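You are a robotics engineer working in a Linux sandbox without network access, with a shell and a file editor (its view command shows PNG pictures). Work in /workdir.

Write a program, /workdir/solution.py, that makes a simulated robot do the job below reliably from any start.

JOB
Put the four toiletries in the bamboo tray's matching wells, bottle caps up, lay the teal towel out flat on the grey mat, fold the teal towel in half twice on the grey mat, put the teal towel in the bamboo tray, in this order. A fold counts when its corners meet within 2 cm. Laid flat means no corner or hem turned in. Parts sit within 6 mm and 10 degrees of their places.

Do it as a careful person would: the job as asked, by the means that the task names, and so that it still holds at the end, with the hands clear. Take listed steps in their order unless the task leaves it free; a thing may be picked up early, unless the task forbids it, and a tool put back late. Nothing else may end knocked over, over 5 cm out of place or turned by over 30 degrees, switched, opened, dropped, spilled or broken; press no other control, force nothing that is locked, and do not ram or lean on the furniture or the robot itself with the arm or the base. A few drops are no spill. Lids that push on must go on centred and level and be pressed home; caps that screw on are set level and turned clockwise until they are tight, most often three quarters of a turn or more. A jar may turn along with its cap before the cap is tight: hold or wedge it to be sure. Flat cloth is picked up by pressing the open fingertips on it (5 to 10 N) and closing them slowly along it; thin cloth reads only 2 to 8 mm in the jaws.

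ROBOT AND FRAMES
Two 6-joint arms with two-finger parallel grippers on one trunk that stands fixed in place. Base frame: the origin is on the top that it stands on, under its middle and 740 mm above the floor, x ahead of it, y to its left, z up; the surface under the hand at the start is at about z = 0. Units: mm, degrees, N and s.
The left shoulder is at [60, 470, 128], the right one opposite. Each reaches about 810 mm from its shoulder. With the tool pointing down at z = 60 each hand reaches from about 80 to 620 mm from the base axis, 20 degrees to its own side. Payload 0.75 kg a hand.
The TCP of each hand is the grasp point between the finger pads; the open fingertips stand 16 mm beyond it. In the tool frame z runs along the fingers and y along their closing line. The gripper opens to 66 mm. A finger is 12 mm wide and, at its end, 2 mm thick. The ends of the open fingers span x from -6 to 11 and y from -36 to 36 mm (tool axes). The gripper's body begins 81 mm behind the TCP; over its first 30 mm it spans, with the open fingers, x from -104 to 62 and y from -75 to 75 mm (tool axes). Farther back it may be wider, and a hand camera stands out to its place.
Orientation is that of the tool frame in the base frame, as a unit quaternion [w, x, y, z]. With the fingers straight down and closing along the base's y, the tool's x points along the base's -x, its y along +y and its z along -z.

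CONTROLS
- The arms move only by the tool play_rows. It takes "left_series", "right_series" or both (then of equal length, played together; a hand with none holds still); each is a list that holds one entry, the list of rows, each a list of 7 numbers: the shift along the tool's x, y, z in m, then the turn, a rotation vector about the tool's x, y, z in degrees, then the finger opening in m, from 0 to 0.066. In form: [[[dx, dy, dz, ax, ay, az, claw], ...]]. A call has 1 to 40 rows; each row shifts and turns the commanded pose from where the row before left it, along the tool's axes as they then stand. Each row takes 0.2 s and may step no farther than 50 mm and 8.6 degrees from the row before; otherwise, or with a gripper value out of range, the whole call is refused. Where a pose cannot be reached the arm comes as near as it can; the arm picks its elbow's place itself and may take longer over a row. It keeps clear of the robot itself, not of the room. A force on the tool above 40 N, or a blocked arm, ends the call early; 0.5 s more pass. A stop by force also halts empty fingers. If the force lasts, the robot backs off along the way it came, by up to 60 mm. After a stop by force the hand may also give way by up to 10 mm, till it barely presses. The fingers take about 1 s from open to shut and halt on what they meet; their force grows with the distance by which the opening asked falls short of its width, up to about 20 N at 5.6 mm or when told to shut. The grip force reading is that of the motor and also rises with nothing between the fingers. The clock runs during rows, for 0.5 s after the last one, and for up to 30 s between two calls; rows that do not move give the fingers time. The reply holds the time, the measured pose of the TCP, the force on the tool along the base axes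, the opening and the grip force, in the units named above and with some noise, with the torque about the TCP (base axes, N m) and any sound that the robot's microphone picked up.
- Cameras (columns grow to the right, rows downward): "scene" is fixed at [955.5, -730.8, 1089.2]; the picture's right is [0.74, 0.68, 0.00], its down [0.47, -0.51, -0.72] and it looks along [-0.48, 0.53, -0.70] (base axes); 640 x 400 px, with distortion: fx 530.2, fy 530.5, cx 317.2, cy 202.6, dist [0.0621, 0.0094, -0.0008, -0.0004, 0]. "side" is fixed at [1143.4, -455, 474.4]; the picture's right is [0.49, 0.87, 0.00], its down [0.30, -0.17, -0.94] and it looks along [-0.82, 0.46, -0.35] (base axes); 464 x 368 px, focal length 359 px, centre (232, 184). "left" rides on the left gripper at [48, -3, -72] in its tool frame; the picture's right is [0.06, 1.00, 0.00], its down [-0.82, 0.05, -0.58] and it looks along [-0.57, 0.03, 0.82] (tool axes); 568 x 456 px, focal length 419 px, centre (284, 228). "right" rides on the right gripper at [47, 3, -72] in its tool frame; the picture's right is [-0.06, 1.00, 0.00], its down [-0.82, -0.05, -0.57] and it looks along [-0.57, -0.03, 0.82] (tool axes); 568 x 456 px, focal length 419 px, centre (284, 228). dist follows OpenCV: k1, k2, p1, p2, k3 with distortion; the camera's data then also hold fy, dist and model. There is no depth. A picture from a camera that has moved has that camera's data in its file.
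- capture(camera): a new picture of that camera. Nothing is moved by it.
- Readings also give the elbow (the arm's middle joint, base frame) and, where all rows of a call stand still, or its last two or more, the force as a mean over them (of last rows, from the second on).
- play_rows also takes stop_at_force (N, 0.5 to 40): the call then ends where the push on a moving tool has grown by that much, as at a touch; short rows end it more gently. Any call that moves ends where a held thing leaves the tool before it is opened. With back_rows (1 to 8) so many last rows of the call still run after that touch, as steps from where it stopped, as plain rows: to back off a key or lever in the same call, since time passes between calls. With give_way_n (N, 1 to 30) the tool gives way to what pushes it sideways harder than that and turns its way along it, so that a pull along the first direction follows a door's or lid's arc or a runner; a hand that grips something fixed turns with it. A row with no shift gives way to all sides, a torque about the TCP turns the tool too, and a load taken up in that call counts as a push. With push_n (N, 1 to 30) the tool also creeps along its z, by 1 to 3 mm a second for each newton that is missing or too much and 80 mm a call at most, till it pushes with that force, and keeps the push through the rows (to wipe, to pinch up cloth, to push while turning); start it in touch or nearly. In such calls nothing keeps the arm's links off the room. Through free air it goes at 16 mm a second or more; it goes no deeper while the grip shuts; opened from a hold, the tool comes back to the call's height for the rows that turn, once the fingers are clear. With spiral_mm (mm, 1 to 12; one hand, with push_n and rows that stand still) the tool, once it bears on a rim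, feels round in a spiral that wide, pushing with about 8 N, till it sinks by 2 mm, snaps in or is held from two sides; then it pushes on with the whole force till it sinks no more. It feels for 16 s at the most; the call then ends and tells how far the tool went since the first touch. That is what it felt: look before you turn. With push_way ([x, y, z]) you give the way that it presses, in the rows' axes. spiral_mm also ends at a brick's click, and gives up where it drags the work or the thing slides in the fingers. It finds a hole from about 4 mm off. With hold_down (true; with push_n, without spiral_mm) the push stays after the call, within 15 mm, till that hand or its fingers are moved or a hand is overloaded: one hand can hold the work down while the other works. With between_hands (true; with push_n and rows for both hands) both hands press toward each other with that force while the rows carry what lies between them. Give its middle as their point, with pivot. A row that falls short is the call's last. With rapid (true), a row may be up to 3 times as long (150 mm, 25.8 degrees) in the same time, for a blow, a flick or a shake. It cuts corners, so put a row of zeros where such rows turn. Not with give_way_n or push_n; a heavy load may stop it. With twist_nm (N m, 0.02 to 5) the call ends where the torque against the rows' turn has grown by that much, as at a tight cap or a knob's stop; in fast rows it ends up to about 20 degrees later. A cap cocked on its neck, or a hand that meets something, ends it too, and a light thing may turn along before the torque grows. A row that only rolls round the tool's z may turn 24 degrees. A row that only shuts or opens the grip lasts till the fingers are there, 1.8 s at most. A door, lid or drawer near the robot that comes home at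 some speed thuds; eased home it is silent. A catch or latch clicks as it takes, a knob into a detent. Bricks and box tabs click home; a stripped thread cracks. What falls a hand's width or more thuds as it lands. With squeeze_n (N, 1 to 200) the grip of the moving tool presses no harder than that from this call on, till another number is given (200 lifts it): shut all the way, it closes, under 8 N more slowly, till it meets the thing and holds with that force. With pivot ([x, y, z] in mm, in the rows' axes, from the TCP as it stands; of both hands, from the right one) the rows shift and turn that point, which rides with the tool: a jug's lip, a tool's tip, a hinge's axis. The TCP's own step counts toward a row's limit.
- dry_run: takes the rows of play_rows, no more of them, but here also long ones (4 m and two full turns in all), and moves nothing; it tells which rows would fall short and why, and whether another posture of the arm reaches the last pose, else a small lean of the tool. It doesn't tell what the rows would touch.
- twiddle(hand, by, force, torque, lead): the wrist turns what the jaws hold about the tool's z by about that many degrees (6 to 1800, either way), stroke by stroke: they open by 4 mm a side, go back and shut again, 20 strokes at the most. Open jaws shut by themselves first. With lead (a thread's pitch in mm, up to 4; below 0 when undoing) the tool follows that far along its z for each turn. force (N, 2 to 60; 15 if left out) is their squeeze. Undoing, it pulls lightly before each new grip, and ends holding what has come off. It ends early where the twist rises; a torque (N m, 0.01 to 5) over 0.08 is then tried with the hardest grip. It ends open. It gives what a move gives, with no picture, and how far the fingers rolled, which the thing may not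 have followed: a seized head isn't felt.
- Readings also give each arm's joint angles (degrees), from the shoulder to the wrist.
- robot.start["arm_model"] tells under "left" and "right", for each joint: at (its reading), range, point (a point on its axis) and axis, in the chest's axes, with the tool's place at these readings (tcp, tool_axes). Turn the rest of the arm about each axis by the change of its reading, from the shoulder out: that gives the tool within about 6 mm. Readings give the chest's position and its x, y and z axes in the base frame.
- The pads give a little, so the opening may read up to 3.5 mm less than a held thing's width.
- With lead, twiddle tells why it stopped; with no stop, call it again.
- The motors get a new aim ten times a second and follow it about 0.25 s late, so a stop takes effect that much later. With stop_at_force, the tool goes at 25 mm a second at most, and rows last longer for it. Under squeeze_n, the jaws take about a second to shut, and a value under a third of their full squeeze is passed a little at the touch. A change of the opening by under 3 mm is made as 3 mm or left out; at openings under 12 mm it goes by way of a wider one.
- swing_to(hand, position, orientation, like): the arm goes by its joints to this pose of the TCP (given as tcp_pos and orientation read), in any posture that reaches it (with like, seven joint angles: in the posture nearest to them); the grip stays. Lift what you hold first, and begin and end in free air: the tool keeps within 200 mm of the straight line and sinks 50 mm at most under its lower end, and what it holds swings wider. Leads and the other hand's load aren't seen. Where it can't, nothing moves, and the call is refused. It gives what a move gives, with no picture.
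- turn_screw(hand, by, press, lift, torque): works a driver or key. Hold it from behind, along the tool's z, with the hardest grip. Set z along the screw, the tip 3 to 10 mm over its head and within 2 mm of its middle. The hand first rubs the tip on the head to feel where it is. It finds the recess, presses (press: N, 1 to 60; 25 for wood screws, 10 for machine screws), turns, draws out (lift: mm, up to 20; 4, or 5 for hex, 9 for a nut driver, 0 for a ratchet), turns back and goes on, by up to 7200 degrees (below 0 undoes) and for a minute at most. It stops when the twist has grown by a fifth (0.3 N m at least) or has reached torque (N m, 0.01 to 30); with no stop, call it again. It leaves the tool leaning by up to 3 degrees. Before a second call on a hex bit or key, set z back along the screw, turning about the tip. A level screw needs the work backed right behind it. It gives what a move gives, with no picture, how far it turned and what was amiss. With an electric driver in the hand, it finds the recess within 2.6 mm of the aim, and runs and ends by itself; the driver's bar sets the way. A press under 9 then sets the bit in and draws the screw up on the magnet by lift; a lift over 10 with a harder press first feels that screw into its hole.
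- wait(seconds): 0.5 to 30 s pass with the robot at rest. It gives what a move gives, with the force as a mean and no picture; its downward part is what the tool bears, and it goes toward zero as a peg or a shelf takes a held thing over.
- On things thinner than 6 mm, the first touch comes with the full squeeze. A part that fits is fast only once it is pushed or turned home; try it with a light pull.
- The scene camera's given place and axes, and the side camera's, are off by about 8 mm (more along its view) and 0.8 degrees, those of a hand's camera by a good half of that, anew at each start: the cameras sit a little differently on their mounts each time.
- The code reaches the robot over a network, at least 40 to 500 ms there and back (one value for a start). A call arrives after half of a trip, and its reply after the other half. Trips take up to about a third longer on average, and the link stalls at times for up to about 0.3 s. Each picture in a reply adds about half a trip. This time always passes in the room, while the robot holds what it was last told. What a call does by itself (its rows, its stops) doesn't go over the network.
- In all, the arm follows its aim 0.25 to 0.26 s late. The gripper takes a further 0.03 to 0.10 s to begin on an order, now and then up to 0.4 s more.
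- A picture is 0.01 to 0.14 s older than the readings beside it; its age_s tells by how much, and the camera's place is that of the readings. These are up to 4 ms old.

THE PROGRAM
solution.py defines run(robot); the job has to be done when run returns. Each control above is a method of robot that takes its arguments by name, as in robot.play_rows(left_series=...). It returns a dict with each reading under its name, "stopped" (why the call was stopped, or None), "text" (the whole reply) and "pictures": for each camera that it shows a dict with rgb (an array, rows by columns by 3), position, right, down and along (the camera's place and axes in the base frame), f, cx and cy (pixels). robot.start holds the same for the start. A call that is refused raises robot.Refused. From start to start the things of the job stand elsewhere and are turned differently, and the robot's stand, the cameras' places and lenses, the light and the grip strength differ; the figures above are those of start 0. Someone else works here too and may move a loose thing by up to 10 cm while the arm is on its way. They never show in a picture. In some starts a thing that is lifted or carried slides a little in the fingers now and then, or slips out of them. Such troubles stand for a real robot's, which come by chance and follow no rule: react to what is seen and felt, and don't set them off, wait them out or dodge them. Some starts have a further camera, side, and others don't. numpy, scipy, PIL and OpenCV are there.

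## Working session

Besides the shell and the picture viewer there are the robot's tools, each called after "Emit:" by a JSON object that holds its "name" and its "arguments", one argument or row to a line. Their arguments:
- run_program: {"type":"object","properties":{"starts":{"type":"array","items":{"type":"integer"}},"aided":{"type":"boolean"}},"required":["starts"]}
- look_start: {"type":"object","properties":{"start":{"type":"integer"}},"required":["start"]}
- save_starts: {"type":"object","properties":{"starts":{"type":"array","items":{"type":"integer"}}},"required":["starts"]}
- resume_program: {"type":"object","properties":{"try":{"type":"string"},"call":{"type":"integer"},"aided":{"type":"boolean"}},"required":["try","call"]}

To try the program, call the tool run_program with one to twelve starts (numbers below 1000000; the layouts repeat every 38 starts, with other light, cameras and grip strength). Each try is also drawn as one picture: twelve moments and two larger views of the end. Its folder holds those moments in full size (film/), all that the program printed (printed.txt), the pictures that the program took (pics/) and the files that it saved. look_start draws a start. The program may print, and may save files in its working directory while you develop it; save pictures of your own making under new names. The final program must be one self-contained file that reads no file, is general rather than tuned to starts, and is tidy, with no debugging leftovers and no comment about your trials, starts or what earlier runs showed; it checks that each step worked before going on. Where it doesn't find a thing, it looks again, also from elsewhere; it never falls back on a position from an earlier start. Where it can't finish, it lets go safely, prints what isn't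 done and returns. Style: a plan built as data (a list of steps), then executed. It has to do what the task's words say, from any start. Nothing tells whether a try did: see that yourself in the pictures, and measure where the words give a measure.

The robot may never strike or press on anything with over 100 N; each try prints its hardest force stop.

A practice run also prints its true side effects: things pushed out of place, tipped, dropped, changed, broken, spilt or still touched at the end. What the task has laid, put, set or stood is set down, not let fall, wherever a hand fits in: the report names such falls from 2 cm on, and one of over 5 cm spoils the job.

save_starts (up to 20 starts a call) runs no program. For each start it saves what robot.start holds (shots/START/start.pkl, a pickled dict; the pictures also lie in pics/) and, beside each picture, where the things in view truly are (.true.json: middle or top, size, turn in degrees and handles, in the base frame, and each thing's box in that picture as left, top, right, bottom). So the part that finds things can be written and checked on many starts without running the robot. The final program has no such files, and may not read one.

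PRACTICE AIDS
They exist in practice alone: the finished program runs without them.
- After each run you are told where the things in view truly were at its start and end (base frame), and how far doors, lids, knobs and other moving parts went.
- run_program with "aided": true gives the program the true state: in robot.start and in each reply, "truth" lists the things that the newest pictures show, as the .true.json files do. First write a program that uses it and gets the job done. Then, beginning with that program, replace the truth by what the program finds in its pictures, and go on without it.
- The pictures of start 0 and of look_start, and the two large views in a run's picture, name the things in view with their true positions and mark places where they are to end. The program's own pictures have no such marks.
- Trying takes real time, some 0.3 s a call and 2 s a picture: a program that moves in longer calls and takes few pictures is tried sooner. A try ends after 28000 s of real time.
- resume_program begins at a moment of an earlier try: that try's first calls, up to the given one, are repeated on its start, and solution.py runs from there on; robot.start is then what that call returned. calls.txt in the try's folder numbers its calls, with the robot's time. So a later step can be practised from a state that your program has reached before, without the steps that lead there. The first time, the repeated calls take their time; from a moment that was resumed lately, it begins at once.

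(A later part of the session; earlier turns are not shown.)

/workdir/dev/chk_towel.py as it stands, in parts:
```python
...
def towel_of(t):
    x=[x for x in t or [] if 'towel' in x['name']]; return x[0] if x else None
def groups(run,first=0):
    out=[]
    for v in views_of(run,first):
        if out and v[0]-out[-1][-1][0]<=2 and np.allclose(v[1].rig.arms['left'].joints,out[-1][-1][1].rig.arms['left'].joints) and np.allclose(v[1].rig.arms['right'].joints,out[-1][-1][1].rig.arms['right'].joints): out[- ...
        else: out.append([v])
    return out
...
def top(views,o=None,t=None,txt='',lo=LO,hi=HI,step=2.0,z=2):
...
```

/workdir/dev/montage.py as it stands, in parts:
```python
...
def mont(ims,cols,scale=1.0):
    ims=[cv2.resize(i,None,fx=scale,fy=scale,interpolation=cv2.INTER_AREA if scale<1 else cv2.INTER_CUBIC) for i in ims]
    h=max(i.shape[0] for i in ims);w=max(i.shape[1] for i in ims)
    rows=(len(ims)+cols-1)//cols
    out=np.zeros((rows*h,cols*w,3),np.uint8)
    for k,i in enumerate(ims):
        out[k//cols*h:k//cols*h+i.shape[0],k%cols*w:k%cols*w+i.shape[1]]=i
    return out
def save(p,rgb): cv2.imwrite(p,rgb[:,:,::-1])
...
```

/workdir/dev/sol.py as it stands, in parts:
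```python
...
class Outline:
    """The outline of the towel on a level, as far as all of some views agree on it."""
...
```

```bash
cd /workdir && cat > dev/looks.py <<'E'
import sys; sys.path.insert(0,'/workdir/dev')
from chk_towel import *
def looks(run,first=22):
    out=[]
    for G in groups(run,first):
        if len(G)<2 or not any(v[1].camera=='scene' for v in G): continue
        vs=sorted([v[1] for v in G],key=lambda v:v.camera!='scene'); t=[towel_of(v[2]) for v in G if towel_of(v[2])]; t=t[0] if t else None
        try: o=Outline(vs)
        except Failed: o=None
        out.append((G[0][0],vs,o,t))
    return out
if __name__=='__main__':
    sel=sys.argv[1]; ims=[]; cols=int(sys.argv[2])
    for run in sys.argv[3:]:
        L=eval(f'looks(run)[{sel}]')
        ims+=[top(vs,o,t,f"{run[9:]} {i} {t and t['lies_open']}",lo=np.array([130,-570]),hi=np.array([630,270]),step=2.5) for i,vs,o,t in L]
    save('/workdir/view/a.png',mont(ims,cols,1.0))
E
python3 dev/looks.py :4 4 025_start1 025_start24 025_start28 025_start40 025_start47 025_start49
```

```text
(no output)
```

View /workdir/view/a.png

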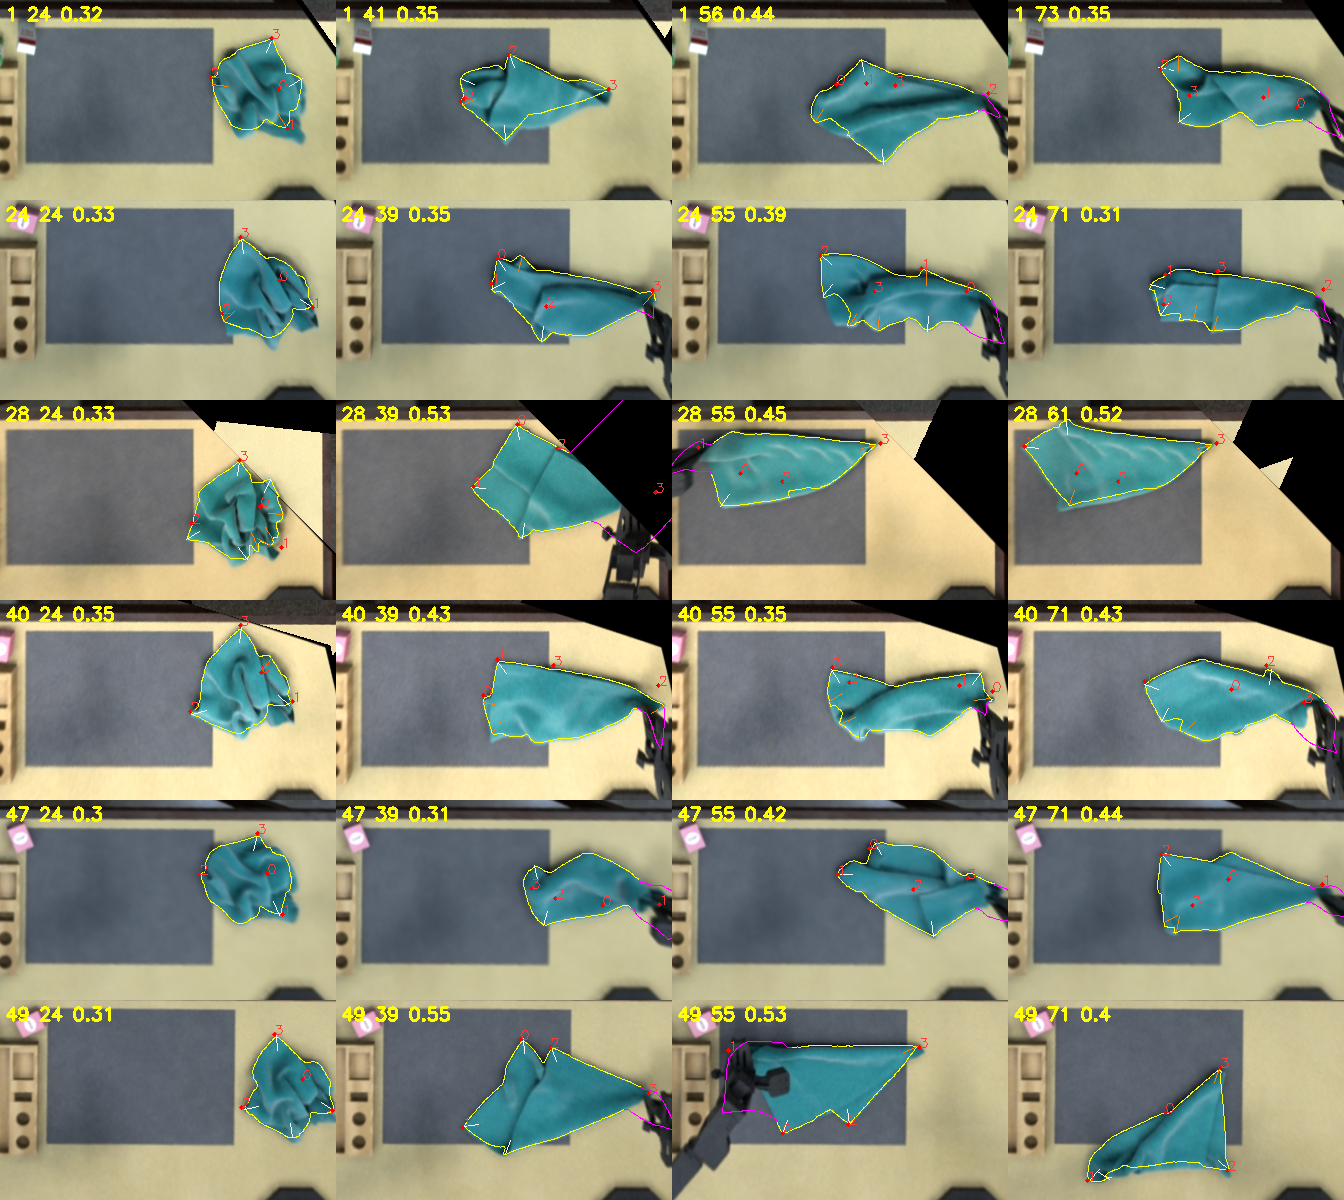

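```bash
cd /workdir && for d in runs/025_* runs/024_start{1,24,40,51}; do echo $d $(stat -c '%y' $d/cal.pkl $d/dbg.txt $d/calls.txt | cut -c12-19 | tr '\n' ' ') $(tail -1 $d/calls.txt | cut -c1-20); done; which gcc cc clang g++; python3 -c "import numba" ; python3 -c "import mujoco"; ls runs/025_start1 runs/025_start1/film; cat runs/025_start49/calls.txt | sed -n 24,45p | tr '\n' ';'
```

```text
runs/025_start1 01:59:42 02:15:25 00:00:00 108 230.3 s play_row
runs/025_start24 01:59:33 02:11:34 00:00:00 82 149.4 s play_rows
runs/025_start28 01:59:32 02:14:43 00:00:00 122 219.5 s play_row
runs/025_start40 01:59:34 02:10:19 00:00:00 81 151.3 s play_rows
runs/025_start47 01:59:29 02:19:35 00:00:00 141 262.8 s play_row
runs/025_start49 01:59:45 02:22:12 00:00:00 146 310.0 s play_row
runs/024_start1 01:05:53 01:10:01 00:00:00 109 190.5 s capture
runs/024_start24 01:05:48 01:11:10 00:00:00 151 223.1 s capture
runs/024_start40 01:06:16 01:13:40 00:00:00 199 313.9 s capture
runs/024_start51 01:06:22 01:10:27 00:00:00 109 203.3 s capture
runs/025_start1:
cal.pkl
calls.txt
dbg.txt
film
film.png
log.pkl
pics
printed.txt
solution.py

runs/025_start1/film:
00_0s.png
01_24s.png
02_39s.png
03_61s.png
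04_79s.png
05_106s.png
06_127s.png
07_155s.png
08_167s.png
09_192s.png
10_204s.png
11_230s.png
24 41.8 s capture;25 42.4 s capture;26 43.1 s capture;27 47.2 s play_rows;28 48.8 s play_rows;29 51.0 s play_rows;30 52.4 s play_rows;31 54.5 s play_rows;32 56.2 s play_rows;33 57.8 s play_rows;34 63.6 s play_rows;35 65.0 s wait;36 73.9 s play_rows;37 74.3 s capture;38 76.4 s play_rows;39 76.8 s capture;40 77.5 s capture;41 82.3 s play_rows;42 84.1 s play_rows;43 86.3 s play_rows;44 87.7 s play_rows;45 91.2 s play_rows;which: no gcc in (/usr/local/sbin:/usr/local/bin:/usr/sbin:/usr/bin:/sbin:/bin)
which: no cc in (/usr/local/sbin:/usr/local/bin:/usr/sbin:/usr/bin:/sbin:/bin)
which: no clang in (/usr/local/sbin:/usr/local/bin:/usr/sbin:/usr/bin:/sbin:/bin)
which: no g++ in (/usr/local/sbin:/usr/local/bin:/usr/sbin:/usr/bin:/sbin:/bin)
Traceback (most recent call last):
  File "<string>", line 1, in <module>
    import numba
ModuleNotFoundError: No module named 'numba'
```

```bash
cd /workdir && ls && wc -l src/*.py dev/*.py && tail -30 runs/025_start24/dbg.txt
```

```text
dev
pics
runs
shots
solution.py
src
start0
view
   106 src/10_head.py
   223 src/20_arm.py
   186 src/30_view.py
   149 src/40_survey.py
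    98 src/50_things.py
   182 src/55_see_things.py
   368 src/60_toiletries.py
    81 src/70_see_towel.py
   149 src/80_cloth.py
   134 src/85_towel.py
    10 dev/an1.py
    25 dev/an_edge.py
    31 dev/an_edge2.py
    15 dev/an_fric.py
    20 dev/an_k.py
    11 dev/build.py
    14 dev/cal004.py
    20 dev/chk_find.py
    10 dev/chk_things.py
    37 dev/chk_towel.py
     9 dev/chk_views.py
    58 dev/cl.py
    27 dev/exp_c1.py
    10 dev/exp_c2.py
    11 dev/exp_c3.py
    16 dev/exp_c4.py
    16 dev/exp_c5.py
    26 dev/exp_c6.py
    21 dev/exp_f1.py
    30 dev/exp_f2.py
    13 dev/exp_fric.py
    28 dev/exp_p1.py
    22 dev/exp_p2.py
    19 dev/exp_p3.py
    66 dev/exp_t1.py
     8 dev/exp_t2.py
    10 dev/exp_w1.py
    17 dev/fing.py
    14 dev/fing2.py
    15 dev/fing3.py
    34 dev/fitm.py
    58 dev/harness.py
    39 dev/kin.py
    17 dev/looks.py
    12 dev/montage.py
    48 dev/mot.py
    37 dev/off.py
    66 dev/pick_views.py
    12 dev/pics.py
    32 dev/pnp.py
    14 dev/sag.py
  1682 dev/sol.py
    55 dev/vis.py
    10 dev/ws.py
  4421 total
[40 60s] tail [ 405.8 -118.8    0. ] 99.29 369.67
[42 64s] pinch right [ 423. -153.    0.] [ 0.  0. -1.] 0
[46 75s] pressed [0.6 0.4 7.1]
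[49 80s] gaps 9.9
[56 96s] look open 0.39 top 53.0 own [[400, -467, 2], [457, -356, 3], [490, -103, 3], [400, -238, 3]] seen [(310, -173, 58), (492, -103, 92), (390, -110, 93), (300, -369, 99), (301, -246, 118), (452, -368, 130)]
[56 96s] tail [ 491.9 -103.1    0. ] 91.68 394.9
[58 100s] pinch right [ 466. -131.    0.] [ 0.  0. -1.] 0
[62 109s] pressed [0.6 0.5 2.8]
[65 115s] gaps 4.4
[72 130s] look open 0.31 top 49.0 own [[367, -119, 3], [442, -126, 37], [404, -519, 44], [450, -255, 16]] seen [(339, -112, 92), (418, -88, 99), (301, -245, 139), (328, -196, 164)]
[72 130s] tail [418.3 -87.5   0. ] 98.67 402.91
[74 134s] pinch left [ 407. -124.    0.] [-0.  -0.6 -0.8] 195
[78 143s] pressed [ 1.2 -2.2  9.5]
[79 146s] STOP stopped in row 5 (left hand): the held thing left the tool; the commanded pose is now the measured one
[82 149s] gaps 7.8
[82 149s] Traceback (most recent call last):
  File "solution.py", line 1744, in run
    T.lay_flat(); keep(g,sv,'flat.pkl'); break
    ~~~~~~~~~~^^
  File "solution.py", line 1600, in lay_flat
    self.open_up(outline)
    ~~~~~~~~~~~~^^^^^^^^^
  File "solution.py", line 1667, in open_up
    self.hands.lead({hand: [(at_height((self.arms[hand].tip[:3, 3] + way[0][0]) / 2, 190), way[0][1]), way[0]] for hand, way in stations.items()})
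    ~~~~~~~~~~~~~~~^^^^^^^^^^^^^^^^^^^^^^^^^^^^^^^^^^^^^^^^^^^^^^^^^^^^^^^^^^^^^^^^^^^^^^^^^^^^^^^^^^^^^^^^^^^^^^^^^^^^^^^^^^^^^^^^^^^^^^^^^^^^^^^
  File "solution.py", line 1521, in lead
    self.move({hand: [self.tool_at(hand, station, self.holds[hand]) for station in way] for hand, way in stations.items()}, speed=speed, rest=1)
                                                  ~~~~~~~~~~^^^^^^
KeyError: 'right'
```

```bash
cd /workdir && cat src/10_head.py src/20_arm.py
```

```text
"""Packs a bamboo tray: four toiletries go into their wells, then a towel is laid flat, folded twice and put in.

Lengths are in mm. Angles given as plain numbers are in degrees; joint vectors are in radians.
Poses are 4 x 4 matrices in the base frame unless their name says otherwise.
"""
import itertools
from dataclasses import dataclass
from functools import cached_property

import cv2
import numpy as np
from scipy import ndimage
from scipy.optimize import least_squares, minimize
from scipy.spatial.transform import Rotation

HANDS = ("left", "right")
UP = np.array([0.0, 0.0, 1.0])


class Failed(Exception):
    """A step could not be done."""


# ---------------------------------------------------------------- geometry

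def spin(axis, angle):
    """Rotation by an angle in radians about axis 0, 1 or 2."""
    c, s = np.cos(angle), np.sin(angle)
    i, j = (axis + 1) % 3, (axis + 2) % 3
    matrix = np.eye(3)
    matrix[i, i], matrix[i, j], matrix[j, i], matrix[j, j] = c, -s, s, c
    return matrix


def turn(degrees):
    """Rotation matrix of a rotation vector."""
    return cv2.Rodrigues(np.radians(np.asarray(degrees, float)))[0]


def turn_of(matrix):
    """Rotation vector of a rotation matrix."""
    return np.degrees(Rotation.from_matrix(matrix).as_rotvec())


def pose(rotation, position):
    matrix = np.eye(4)
    matrix[:3, :3], matrix[:3, 3] = rotation, position
    return matrix


def inverse(frame):
    return pose(frame[:3, :3].T, -frame[:3, :3].T @ frame[:3, 3])


def nudge(six):
    """Pose of a shift and a rotation vector."""
    return pose(turn(six[3:6]), six[:3])


def flat_pose(x, y, yaw):
    return pose(spin(2, np.radians(yaw)), [x, y, 0.0])


def shifted(frame, by):
    return pose(frame[:3, :3], frame[:3, 3] + by)


def carry(frame, points):
    """Points given in a frame, in that frame's parent."""
    return np.asarray(points, float) @ frame[:3, :3].T + frame[:3, 3]


def blend(a, b, share):
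    return pose(a[:3, :3] @ turn(share * turn_of(a[:3, :3].T @ b[:3, :3])), a[:3, 3] + share * (b[:3, 3] - a[:3, 3]))


def length(vector):
    return np.linalg.norm(vector, axis=-1)


def unit(vector):
    return vector / np.maximum(length(vector), 1e-9)[..., None]


def heading(vector):
    return np.degrees(np.arctan2(vector[1], vector[0]))


def along(degrees):
    """Level unit vector with this heading."""
    return np.array([np.cos(np.radians(degrees)), np.sin(np.radians(degrees)), 0.0])


def wrapped(degrees, period=360.0):
    return (degrees + period / 2) % period - period / 2


def at_height(point, z):
    return np.array([point[0], point[1], z], float)


def pointing(yaw=0.0, lean=0.0, toward=None):
    """Tool rotation: fingers down and turned by yaw, then leant so that they point toward a heading."""
    axis = along((yaw if toward is None else toward) - 90.0)
    return turn(lean * axis) @ spin(2, np.radians(yaw)) @ np.diag([-1.0, 1.0, -1.0])


# ---------------------------------------------------------------- arms

UPPER_ARM = np.array([59.55, 0.0, 300.0])
FOREARM = 300.0
WRIST_TO_TCP = 199.75
FINGER_TIP = 16.0
OPEN = 66.0
JOINT_RANGE = np.radians([[-120, 120], [-30, 68], [6, 170], [-120, 120], [8, 124], [-171, 171]])
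ROW_TIME = 0.2
STIFFNESS = np.array([300.0, 300.0, 280.0, 70.0, 70.0, 70.0])  # N m per radian
TIP = pose(np.eye(3), [4.0, 0.0, FINGER_TIP])  # the middle between the fingertips, in the tool frame


class Arm:
    """Kinematics of one arm, with the errors of its readings and the lag of its soft joints."""

    def __init__(self, hand, start):
        self.hand = hand
        self.sense = -1.0 if hand == "left" else 1.0
        self.shoulder = np.add(start["arm_model"][hand]["point"][1], start["chest position"]).round()
        self.errors = np.zeros(18)  # joint zeros, then shift and turn of the camera's mount and of the arm's foot
        self.take(start)
        self.command, self.push, self.led = self.joints.copy(), 0.0, np.zeros(6)
        self.opening = min(self.gap, OPEN)
        self.given_mount = inverse(self.read_pose) @ given_camera_pose(start["pictures"][hand])

    def take(self, reply):
        w, x, y, z = reply[self.hand + "_orientation"]
        self.read_pose = pose(Rotation.from_quat([x, y, z, w]).as_matrix(), reply[self.hand + "_tcp_pos"])
        self.gap = reply[self.hand + "_finger_gap"]
        coarse = np.radians(np.delete(reply[self.hand + "_joint angles"], 2))
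        slopes = np.column_stack([self.links(coarse + 1e-4 * axis)[2][:3, 3] - self.links(coarse)[2][:3, 3] for axis in np.eye(6)]) / 1e-4
        miss = self.read_pose[:3, 3] - self.links(coarse)[2][:3, 3]
        self.joints = coarse + slopes.T @ np.linalg.solve(slopes @ slopes.T + 200 ** 2 * np.eye(3), miss)  # the angles are read rounded

    def links(self, joints):
        """Elbow, wrist and tool pose as the motors would read them."""
        upper = spin(2, self.sense * joints[0]) @ spin(1, joints[1])
        fore = upper @ spin(1, joints[2])
        tool = fore @ spin(2, self.sense * joints[3]) @ spin(1, joints[4]) @ spin(2, self.sense * joints[5])
        elbow = self.shoulder + upper @ UPPER_ARM
        wrist = elbow + fore[:, 2] * FOREARM
        return elbow, wrist, pose(tool, wrist + tool[:, 2] * WRIST_TO_TCP)

    def read_inverse(self, tool):
        """Joints, elbow up, at which the motors read this pose; None if it is too far."""
        wrist = tool[:3, 3] - tool[:3, 2] * WRIST_TO_TCP - self.shoulder
        upper, span = length(UPPER_ARM), length(wrist)
        cosine = (span ** 2 - upper ** 2 - FOREARM ** 2) / (2 * upper * FOREARM)
        if abs(cosine) > 1:
            return None
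        bend, crank, swivel = np.arccos(cosine), np.arctan2(UPPER_ARM[0], UPPER_ARM[2]), np.arctan2(wrist[1], wrist[0])
        raised = np.arccos(wrist[2] / span) - np.arctan2(FOREARM * np.sin(bend), upper + FOREARM * cosine)
        rest = (spin(2, swivel) @ spin(1, raised + bend)).T @ tool[:3, :3]
        return np.array([self.sense * swivel, raised - crank, bend + crank, self.sense * np.arctan2(rest[1, 2], rest[0, 2]),
                         np.arccos(np.clip(rest[2, 2], -1, 1)), self.sense * np.arctan2(rest[2, 1], -rest[2, 0])])

    def foot(self, errors):
        pivot = pose(np.eye(3), at_height(self.shoulder, 0))
        return pivot @ nudge(errors[12:]) @ inverse(pivot)

    def true_pose(self, joints, errors=None):
        errors = self.errors if errors is None else errors
        return self.foot(errors) @ self.links(joints + np.radians(errors[:6]))[2]

    def mount(self, errors=None):
        """The camera's pose in the tool frame."""
        return self.given_mount @ nudge((self.errors if errors is None else errors)[6:12])

    @property
    def pose(self):
        return self.true_pose(self.joints)

    @property
    def tip(self):
        return self.pose @ TIP

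    def solve(self, tool):
        """Readings at which the tool truly has this pose; None if the arm cannot take it."""
        joints = self.read_inverse(inverse(self.foot(self.errors)) @ tool)
        if joints is None:
            return None
        joints = joints - np.radians(self.errors[:6])
        inside = np.all(joints > JOINT_RANGE[:, 0]) and np.all(joints < JOINT_RANGE[:, 1])
        return joints if inside and joints[2] > np.radians(22) else None

    def leant(self, position, rotation, most=90, spare=2):
        """The tool pose with the fingertips at a position and this rotation, leant to or from the shoulder as little as the arm needs."""
        axis = along(heading(np.subtract(position, self.shoulder)) - 90.0)
        for lean in sorted(range(-most, most + 1, 2), key=abs):
            tools = [pose(turn((lean + more) * axis) @ rotation, position) @ inverse(TIP) for more in (0, -spare, spare)]
            if all(joints is not None and abs(joints[3]) < np.radians(95) for joints in map(self.solve, tools)):
                return tools[0]
        raise Failed(f"the {self.hand} hand cannot reach {np.round(position)}")

    def raised(self, tool, height):
        """A tool pose with its fingertips brought to a height."""
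        return self.leant(at_height((tool @ TIP)[:3, 3], height), tool[:3, :3])

    def track(self, poses):
        """Readings along a way through poses: the fingertips go straight where they can, the tool turns as the joints do."""
        track = [self.joints]
        for tool in poses:
            first, last = track[-1], self.solve(tool)
            if last is None:
                raise Failed(f"the {self.hand} hand cannot reach {tool[:3, 3].round()}")
            shares = np.linspace(0, 1, 13)[1:]
            curved = [first + share * (last - first) for share in shares]
            start, end = (self.true_pose(first) @ TIP)[:3, 3], (tool @ TIP)[:3, 3]
            straight = [self.solve(pose(self.true_pose(joints)[:3, :3], start + share * (end - start)) @ inverse(TIP))
                        for share, joints in zip(shares, curved)]
            track += straight if all(joints is not None and np.abs(joints - other).max() < 0.6
                                     for joints, other in zip(straight, curved)) else curved
        return np.array(track)

    def softness(self, joints):
        """How far weight pulls each joint from its command, and how far friction lets it lag."""
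        out = length((self.links(joints)[1] - self.shoulder)[:2])
        return np.radians([[0, 0.00235 * out, 0.47, 0, 0, 0], [0.14, 0.2 + 0.0014 * out, 0.48, 0.15, 0.28, 0.17]])

    def flex(self, joints, push):
        """How far beyond its reading each joint has to be commanded for the fingertips to push down with a force."""
        def height(values):
            return carry(self.links(values)[2], TIP[:3, 3])[2]
        return np.array([height(joints) - height(joints + 1e-4 * axis) for axis in np.eye(6)]) * 10 * push / STIFFNESS

    def commands(self, path, push=0.0):
        """Joint commands that lead the soft joints, against weight and friction, along a path of readings."""
        sag, friction = self.softness(self.joints)
        lead = self.command - self.joints + sag - self.flex(self.joints, self.push)
        extra = np.zeros(6)  # how much more than expected a joint lags in the way that it was last led
        if self.push:
            lead = np.clip(lead, -friction, friction)
        else:
            surplus = lead - np.where(self.led, self.led * friction, np.clip(lead, -friction, friction))
            extra = np.clip(surplus / 2, -0.004, 0.004) * np.abs(self.led)
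            self.command, lead = self.command - surplus + extra, lead - surplus + extra
        last, result = self.joints, []
        for index, joints in enumerate(path):
            sag, friction = self.softness(joints)
            low, high = -friction + extra * (self.led < 0), friction + extra * (self.led > 0)
            lead = np.clip(lead + 12 * (joints - last), low, high)
            result.append(joints - sag + lead + (self.flex(joints, push) if push and index >= len(path) - 2 else 0))
            last = joints
        self.push, self.led = push, (1.0 * (lead > high - 1e-4) - (lead < low + 1e-4)) * (push == 0)
        return result

    def stopped(self):
        """After a stop, the command is the measured pose."""
        self.command, self.led = self.joints.copy(), np.zeros(6)

    def rows(self, commands, openings):
        poses = [self.links(joints)[2] for joints in [self.command] + commands]
        steps = [inverse(a) @ b for a, b in zip(poses, poses[1:])]
        return [[float(v) for v in (*step[:3, 3] / 1000, *turn_of(step[:3, :3]), opening / 1000)]
                for step, opening in zip(steps, openings)]


class Rig:
    """Moves the two arms in true coordinates and takes pictures."""

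    def __init__(self, robot):
        self.robot = robot
        self.arms = {hand: Arm(hand, robot.start) for hand in HANDS}
        self.scene_error = np.zeros(6)

    def take(self, reply):
        for arm in self.arms.values():
            arm.take(reply)
        return reply

    def move(self, ways, speed=200.0, openings=None, rest=0, push=0.0, **options):
        """Takes each hand through its poses (as many for each), in step; returns why it stopped, or None."""
        tracks = {hand: self.arms[hand].track(way if isinstance(way, list) else [way]) for hand, way in ways.items()}
        tools = [[self.arms[hand].links(joints)[2] for joints in track] for hand, track in tracks.items()]
        times = np.max([[max(length(b[:3, 3] - a[:3, 3]) / speed, length(turn_of(a[:3, :3].T @ b[:3, :3])) / 34, 1e-6)
                         for a, b in zip(series, series[1:])] for series in tools], axis=0)
        times = np.r_[0, np.cumsum(times)]
        count = int(np.ceil(times[-1] / ROW_TIME + 1.2))
        pace = np.minimum(1, np.minimum(np.arange(count) + 1.0, count - np.arange(count) - 0.4) / 2)
        marks = np.r_[np.cumsum(pace) / pace.sum(), np.ones(rest)] * times[-1]
        paths = {hand: np.column_stack([np.interp(marks, times, column) for column in track.T]) for hand, track in tracks.items()}
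        return self.play({hand: self.arms[hand].commands(path, push) for hand, path in paths.items()}, openings, **options)

    def press(self, hands, push):
        """Bears down with a force on what the fingertips touch."""
        self.play({hand: self.arms[hand].commands([self.arms[hand].joints] * 2, push) for hand in hands})

    def play(self, commands, openings=None, **options):
        while True:
            long = [index for hand, series in commands.items() for index, row in enumerate(self.arms[hand].rows(series, np.zeros(len(series))))
                    if length(row[:3]) > 0.049 or length(row[3:6]) > 8.4]
            if not long:
                break
            commands = {hand: series[:long[0]] + [(([self.arms[hand].command] + series)[long[0]] + series[long[0]]) / 2] + series[long[0]:]
                        for hand, series in commands.items()}
        rows = {}
        for hand, series in commands.items():
            arm = self.arms[hand]
            final = (openings or {}).get(hand, arm.opening)
            rows[hand] = arm.rows(series, np.linspace(arm.opening, final, len(series) + 1)[1:])
            arm.opening = final
        count = len(next(iter(rows.values())))
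        for part in np.array_split(np.arange(count), int(np.ceil(count / 40))):
            series = {hand + "_series": [[rows[hand][i] for i in part]] for hand in rows}
            reply = self.take(self.robot.play_rows(**series, **options))
            for hand in rows:
                self.arms[hand].command = commands[hand][part[-1]]
                if reply["stopped"]:
                    self.arms[hand].stopped()
            if reply["stopped"]:
                return reply["stopped"]
        return None

    def grip(self, openings, seconds=0.2, **options):
        """Works the fingers while the arms stand still."""
        count = max(1, round(seconds / ROW_TIME))
        return self.play({hand: [self.arms[hand].command] * count for hand in openings}, openings, **options)

    def look(self, camera):
        return View(self, camera, self.robot.capture(camera=camera)["pictures"][camera])
```

```bash
cd /workdir && cat src/70_see_towel.py src/80_cloth.py src/85_towel.py
```

```text
# ---------------------------------------------------------------- the towel in pictures

TOWEL_SIZE = np.array([280.0, 410.0])
LAYER = 4.0
CELL = 2.0


@dataclass(eq=False)
class Corner:
    """A convex corner of an outline: where its two edges meet, their directions from there, and how far short the cloth ends."""
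    point: np.ndarray
    edges: np.ndarray
    blunt: float

    @property
    def inward(self):
        return unit(self.edges.sum(axis=0))

    @property
    def angle(self):
        return np.degrees(np.arccos(np.clip(self.edges[0] @ self.edges[1], -1, 1)))

    @property
    def square(self):
        return 65 < self.angle < 115 and self.blunt < 8


class Outline:
    """The outline of the towel on a level, as far as all of some views agree on it."""

    def __init__(self, views, z=LAYER / 2, things=()):
        layers = []
        for view in views:
            hidden = view.fingers | view.cover(view.limbs + [carry(thing.pose, thing.outline()) for thing in things])
            teal = -view.red * (view.yellow < 0.1)
            layers.append(view.top_view(np.where(hidden & (teal < 0.45), np.nan, teal), *TABLE_AREA, CELL, z))
        teal = np.fmin.reduce(layers)
        nearest = ndimage.distance_transform_edt(np.isnan(teal), return_distances=False, return_indices=True)
        mask = cv2.morphologyEx((teal[tuple(nearest)] > 0.28).astype(np.uint8), cv2.MORPH_CLOSE, np.ones((3, 3)))
        ring = max(cv2.findContours(mask, cv2.RETR_EXTERNAL, cv2.CHAIN_APPROX_NONE)[0], key=cv2.contourArea, default=np.zeros((1, 1, 2), np.int32))
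        self.area = cv2.contourArea(ring) * CELL ** 2
        if self.area < 4000:
            raise Failed("the towel is not in sight")
        cells = ndimage.gaussian_filter1d(ring[:, 0, ::-1].astype(float), 0.8, axis=0, mode="wrap")
        run = np.r_[0, np.cumsum(length(np.roll(cells, -1, axis=0) - cells))]
        cells = np.column_stack([np.interp(np.arange(0, run[-1]), run[:-1], column, period=run[-1]) for column in cells.T])
        self.points = np.column_stack([TABLE_AREA[0] + CELL * cells, np.zeros(len(cells))])
        self.seen = sample(ndimage.binary_dilation(np.isnan(teal)) * 1.0, cells[:, ::-1]) < 0.5
        moments = cv2.moments(self.points[:, :2].astype(np.float32))
        self.middle = np.array([moments["m10"], moments["m01"], 0]) / moments["m00"]

    def depth(self, point):
        """How far inside the outline a point lies."""
        return cv2.pointPolygonTest(self.points[:, :2].astype(np.float32), (float(point[0]), float(point[1])), True)

    def corner_at(self, index, reach):
        """The corner that the outline makes within a reach to either side of one of its points."""
        sides = [self.points.take(index + way * np.arange(4, int(reach / CELL)), axis=0, mode="wrap") for way in (-1, 1)]
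        edges = np.array([unit(np.polyfit(np.arange(len(side)), side, 1)[0]) for side in sides])
        middles = [side.mean(axis=0) for side in sides]
        point = middles[0] + edges[0] * np.linalg.lstsq((edges * [[1], [-1]]).T, middles[1] - middles[0], rcond=0.05)[0][0]
        blunt = max(0.0, -self.depth(point))
        return Corner(point if blunt < 6 else self.points[index], edges, blunt)

    def corners(self, reach=45.0, widest=130.0):
        """All corners that were in sight, the sharpest first."""
        span = int(0.6 * reach / CELL)
        before, after = (unit(np.roll(self.points, way * span, axis=0) - self.points) for way in (1, -1))
        angles = np.degrees(np.arctan2(np.cross(after, before)[:, 2], np.sum(before * after, axis=1))) % 360
        peaks = np.flatnonzero((angles == ndimage.minimum_filter1d(angles, 2 * span + 1, mode="wrap")) & (angles < widest) & self.seen)
        return sorted((self.corner_at(index, reach) for index in peaks), key=lambda corner: corner.angle)

    def quad(self):
        """The near right, far right, far left and near left corner, if it is four-sided; also how far it strays from their sides."""
        box = cv2.boxPoints(cv2.minAreaRect(self.points[:, :2].astype(np.float32)))
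        box = sorted(box, key=lambda point: heading(point - box.mean(axis=0)))
        corners = [self.corner_at(np.argmin(length(self.points[:, :2] - point)), 60) for point in box]
        polygon = np.float32([corner.point[:2] for corner in corners])
        return corners, max(abs(cv2.pointPolygonTest(polygon, point[:2].tolist(), True)) for point in self.points[self.seen])


# ---------------------------------------------------------------- handling cloth

PINCH_PUSH = 7.0
LEAST_GAP = 2.0
SIDE = {"left": 1, "right": -1}


@dataclass
class Pinch:
    """Where the fingertips come down, the heading across their closing line, and how wide they stand."""
    point: np.ndarray
    yaw: float
    opening: float
    tilt: tuple = (0.0, 0.0, 0.0)  # a rotation vector that sets one finger lower
    play: tuple = (0,)  # by how much the yaw may be off
    later: list = ()  # stations that the hand has to take with this hold


def corner_pinch(corner, later=()):
    """A pinch across a corner's bisector; its yaw points out of the cloth."""
    return Pinch(corner.point + CORNER_INSET * corner.inward, heading(-corner.inward), 50.0, play=(0, -15, 15, -30, 30), later=later)


CORNER_INSET = 38.0


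class Hands:
    """Pinches, carries and lets go of cloth. A station is (fingertips' position, yaw of the pinch[, tilt of the tool])."""

    def __init__(self, rig, survey):
        self.rig, self.survey, self.arms = rig, survey, rig.arms
        self.things = []
        self.holds = {}  # for each hand that holds cloth, how far the tool's yaw is from its pinch's

    def tool_at(self, hand, station, offset):
        position, yaw, *tilt = station
        return self.arms[hand].leant(position, turn(np.sum(tilt + [np.zeros(3)], axis=0)) @ pointing(yaw + offset))

    def room(self, tool):
        """How far the hand's body is from the toiletries, the tray and the wall."""
        return clearance(carry(tool, BODY_POINTS), self.things, self.survey.tray)

    def best_hold(self, hand, pinch):
        """The tool's pose for a pinch and its yaw's offset: with a level closing line, and free to go on to the later stations."""
        arm, options = self.arms[hand], []
        for flip, play in itertools.product((0, 180), pinch.play):
            try:
                later = [self.tool_at(hand, station, flip + play) for station in pinch.later]
            except Failed:
                continue
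            for lean in sorted(range(-36, 37, 6), key=abs):
                wanted = turn(pinch.tilt) @ pointing(pinch.yaw + flip + play, lean)
                try:
                    tool = arm.leant(pinch.point, wanted, most=8)
                except Failed:
                    continue
                rolls = np.degrees([arm.solve(each)[5] for each in [tool] + later])
                room = min(self.room(each) for each in [tool] + later)
                if room > 2 and np.abs(np.diff(rolls)).max(initial=0) < 170:
                    cost = (0.3 * abs(lean) + 170 * abs(tool[2, 1] - wanted[2, 1]) + 0.3 * abs(play) + 0.03 * np.abs(rolls).max()
                            + max(0, np.abs(rolls).max() - 150) + max(0, 15 - room))
                    options.append((cost, tool, flip + play))
        if not options:
            raise Failed(f"the {hand} hand cannot take the towel at {pinch.point.round()}")
        return min(options, key=lambda option: option[0])[1:]

    def can_take(self, pinches):
        try:
            return all(self.best_hold(hand, pinch) for hand, pinch in pinches.items())
        except Failed:
            return False

    def move(self, ways, **options):
        stopped = self.rig.move(ways, **options)
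        if stopped:
            raise Failed(stopped)

    def travel(self, goals, openings):
        """Takes empty hands to poses, over the towel and the toiletries."""
        ways = {}
        for hand, goal in goals.items():
            arm = self.arms[hand]
            ways[hand] = [arm.raised(tool, max(OVER_THINGS, (tool @ TIP)[2, 3])) for tool in (arm.pose, goal)] + [goal]
        self.move(ways, openings=openings, rest=1)

    def take(self, pinches):
        """Presses the open fingertips on the cloth, closes them slowly, lifts them a little and checks that they hold it."""
        holds = {hand: self.best_hold(hand, pinch) for hand, pinch in pinches.items()}
        tools = {hand: tool for hand, (tool, _) in holds.items()}
        note("pinch", *[f"{hand} {(tool @ TIP)[:3, 3].round()} {tool[:3, 2].round(2)} {holds[hand][1]}" for hand, tool in tools.items()])

        def over(height):
            return {hand: self.arms[hand].raised(tool, (tool @ TIP)[2, 3] + height) for hand, tool in tools.items()}

        self.travel(over(40), {hand: pinch.opening for hand, pinch in pinches.items()})
        self.move(over(12), speed=80)
        self.rig.move(tools, speed=40, push=PINCH_PUSH, rest=1)
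        self.rig.press(tools, PINCH_PUSH)
        note("pressed", *[self.arms[hand].pose[:3, 3] - tool[:3, 3] for hand, tool in tools.items()])
        self.holds.update({hand: offset for hand, (_, offset) in holds.items()})
        self.shut(list(tools))
        self.move(over(18), speed=60)
        note("gaps", *[self.arms[hand].gap for hand in tools])
        self.check_holds()

    def shut(self, hands):
        """Closes the fingers along the cloth, going on where its giving way ends a call early."""
        for _ in range(5):
            widest = max(self.arms[hand].opening for hand in hands)
            stopped = widest > 16 and self.rig.grip({hand: min(12, self.arms[hand].opening) for hand in hands}, (widest - 12) / 40)
            if not (stopped or self.rig.grip({hand: 0 for hand in hands})):
                return
            for hand in hands:
                self.arms[hand].opening = min(OPEN, self.arms[hand].gap)
            if max(self.arms[hand].gap for hand in hands) > 9:
                self.rig.press(hands, PINCH_PUSH)
        raise Failed("the fingers do not close on the towel")

    def check_holds(self):
        for hand in self.holds:
            if self.arms[hand].gap < LEAST_GAP:
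                raise Failed(f"the {hand} hand has no hold on the towel")

    def lead(self, stations, speed=120.0):
        """Carries the cloth through stations, as many for each hand, and checks that it is still held."""
        self.move({hand: [self.tool_at(hand, station, self.holds[hand]) for station in way] for hand, way in stations.items()}, speed=speed, rest=1)
        self.check_holds()

    def let_go(self, hands, opening=40.0, away=(0.0, 0.0, 0.0)):
        """Opens the fingers, draws them out of the cloth and lifts them."""
        self.rig.grip({hand: opening for hand in hands}, 0.4)
        ways = {}
        for hand in hands:
            self.holds.pop(hand)
            arm = self.arms[hand]
            out = arm.raised(shifted(arm.pose, away), arm.tip[2, 3] + 35)
            ways[hand] = [out, arm.raised(out, max(OVER_THINGS, arm.tip[2, 3] + 50))]
        self.move(ways, speed=80)

    def put_down(self):
        """Lowers whatever the hands still hold onto the mat and lets go of it."""
        for hand in list(self.holds):
            arm = self.arms[hand]
            if arm.gap >= LEAST_GAP and arm.tip[2, 3] > 45:
                spot = np.clip(arm.tip[:3, 3], [250, -480, 0], [480, self.survey.mat_place[1] + 120, 400])
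                self.rig.move({hand: [arm.leant(at_height(spot, z), arm.pose[:3, :3]) for z in (spot[2], 40)]}, speed=120)
            self.let_go([hand], OPEN)


# ---------------------------------------------------------------- laying out, folding and packing the towel

HELD_APART = TOWEL_SIZE[1] - np.sqrt(2) * CORNER_INSET - 2
HANG_UP = [[400, -50, 480], [400, 20, 510]]
DRAW_OUT = [[400, -100, 400], [400, -300, 150], [400, -430, 60], [400, -490, 30]]


class Towel:
    """Lays the towel out on the mat, folds it and puts it in the tray."""

    def __init__(self, rig, survey):
        self.rig, self.survey, self.arms = rig, survey, rig.arms
        self.hands = Hands(rig, survey)
        self.last_spread = 0

    # ------------------------------------------------------------ looking

    def look(self, z=LAYER / 2):
        """The towel's outline, from the scene camera and from the free hands, which go to where they see it best."""
        try:
            points = Outline([self.rig.look("scene")], z, self.hands.things).points
        except Failed:
            points = carry(self.survey.mat, [[-140, -450, 0], [140, 400, 0]])
        x = np.clip(points[:, 0].min() - 20, 190, 330)
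        ys = {"left": np.clip(points[:, 1].max() - 80, 60, 500), "right": np.clip(points[:, 1].min() + 80, -500, -140)}
        free = [hand for hand in HANDS if hand not in self.hands.holds]
        self.hands.travel({hand: self.arms[hand].leant([x, ys[hand], 250], pointing()) for hand in free}, {hand: OPEN for hand in free})
        outline = Outline([self.rig.look(camera) for camera in ["scene"] + free], z, self.hands.things)
        note("look", truth_note(outline))
        return outline

    # ------------------------------------------------------------ laying it flat

    def is_flat(self, outline):
        corners, stray = outline.quad()
        sides = np.array([length(corners[k].point - corners[k - 1].point) for k in range(4)])
        note("flat?", sides, stray, [round(corner.angle) for corner in corners], np.array([corner.blunt for corner in corners]), outline.area / TOWEL_SIZE.prod())
        return (all(corner.square for corner in corners) and stray < 12 and outline.area > 0.95 * TOWEL_SIZE.prod()
                and np.all(np.abs(sides - np.tile(TOWEL_SIZE[::-1], 2)) < 14))

    def on_mat(self, outline):
        return np.all(np.abs(carry(inverse(self.survey.mat), outline.points)[:, :2]) < MAT_SIZE / 2)

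    def lay_flat(self):
        for _ in range(10):
            outline = self.look()
            flat = self.is_flat(outline)
            if flat and self.on_mat(outline):
                return
            for way, pinches in self.long_edges(outline):
                if (way != self.last_spread or flat) and self.hands.can_take(pinches):
                    self.hands.take(pinches)
                    self.spread(way)
                    break
            else:
                self.open_up(outline)
        raise Failed("the towel does not come to lie flat")

    def long_edges(self, outline):
        """The long edges that lie open, the far one first: which way the towel is laid down by it, and the pinches at its ends."""
        found = []
        for left, right in itertools.permutations([corner for corner in outline.corners() if 55 < corner.angle < 120 and corner.blunt < 10], 2):
            chord = left.point - right.point
            across = np.cross(unit(chord), UP)
            way = -int(np.sign(left.inward @ across))
            if (365 < length(chord) < 435 and chord[1] > 150 and way * (right.inward @ across) < 0
                    and min((left.edges @ -unit(chord)).max(), (right.edges @ unit(chord)).max()) > 0.8):
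                stations = self.spread_stations(way)
                found.append((way, {hand: corner_pinch(corner, stations[hand]) for hand, corner in zip(HANDS, (left, right))}))
        return sorted(found, key=lambda pair: -pair[0])

    def spread_stations(self, way):
        """How the hands hang the towel up by a long edge and lay it down: away from the robot onto the mat (1), or toward it (-1)."""
        x, y = self.survey.mat_place[:2]
        if way > 0:
            end = x + (HELD_APART + TOWEL_SIZE[0] - TOWEL_SIZE[1]) / 2 - 10
            path = [(end - 200, 290), (170, 290), (180, 255), (end - 60, 35), (end, 8)]
        else:
            path, y = [(420, 290), (520, 310), (520, 265), (290, 45), (230, 10)], min(y, -20)
        return {hand: [([x, y + SIDE[hand] * HELD_APART / 2, z], SIDE[hand] * (90 - 45 * way)) for x, z in path] for hand in HANDS}

    def spread(self, way):
        note("spread", way)
        self.last_spread, stations = way, self.spread_stations(way)
        halfway = {}
        for hand, ((position, yaw), *_) in stations.items():
            now = heading(-self.arms[hand].pose[:3, 0]) - self.hands.holds[hand]
            halfway[hand] = at_height((self.arms[hand].tip[:3, 3] + position) / 2, 170), yaw + wrapped(now - yaw) / 2
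        self.hands.lead({hand: [halfway[hand]] + stations[hand][:2] for hand in HANDS})
        self.rig.robot.wait(seconds=0.5)
        self.hands.lead({hand: stations[hand][2:] for hand in HANDS})
        self.hands.let_go(HANDS)

    def draw_out(self, corners):
        """Hangs the towel from one of these corners and lays it down at full length; gives the true corner that then trails."""
        pinch = next((pinch for pinch in map(corner_pinch, corners) if self.hands.can_take({"right": pinch})), None)
        if pinch is None:
            raise Failed("no corner of the towel is within reach")
        self.hands.take({"right": pinch})
        raised = 45 - self.hands.holds["right"]
        self.hands.lead({"right": [(point, raised) for point in [at_height((pinch.point + HANG_UP[0]) / 2, 250)] + HANG_UP]}, speed=160)
        self.rig.robot.wait(seconds=0.5)
        self.hands.lead({"right": list(zip(DRAW_OUT, (raised, -90, -90, -90)))})
        held = self.arms["right"].tip[:3, 3]
        tail = max(self.look().corners(), key=lambda corner: length(corner.point - held))
        note("tail", tail.point, tail.angle, length(tail.point - held))
        return tail, length(tail.point - held)

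    def open_up(self, outline):
        """Gets hold of a long edge of a heaped towel by way of its diagonal, and spreads it."""
        corners = sorted(outline.corners(widest=160), key=lambda corner: abs(corner.angle - 85) + 3 * corner.blunt)
        for _ in range(3):
            tail, span = self.draw_out(corners)
            if span > 415:
                break
            self.hands.let_go(["right"])
            corners = [tail]
        span = min(span, length(TOWEL_SIZE) - CORNER_INSET) - CORNER_INSET
        y = self.survey.mat_place[1] - 30
        stations = {hand: [([x, y + SIDE[hand] * span / 2, z], SIDE[hand] * 90) for x, z in [(330, 300), (300, 200), (400, 100), (510, 30), (510, 10)]]
                    for hand in HANDS}
        self.hands.take({"left": corner_pinch(tail, stations["left"] + self.spread_stations(-1)["left"])})
        self.hands.lead({hand: [(at_height((self.arms[hand].tip[:3, 3] + way[0][0]) / 2, 190), way[0][1]), way[0]] for hand, way in stations.items()})
        self.rig.robot.wait(seconds=0.5)
        self.hands.lead({hand: way[1:] for hand, way in stations.items()})
        self.hands.let_go(["right"])
        held = self.arms["left"].tip[:3, 3]
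        tips = [corner for corner in self.look().corners() if 310 < length(corner.point - held) < 410 and corner.point[0] < held[0] - 100]
        if not tips:
            raise Failed("no second corner of the towel shows")
        self.hands.take({"right": corner_pinch(min(tips, key=lambda corner: abs(corner.angle - 90)), self.spread_stations(-1)["right"])})
        self.spread(-1)
```

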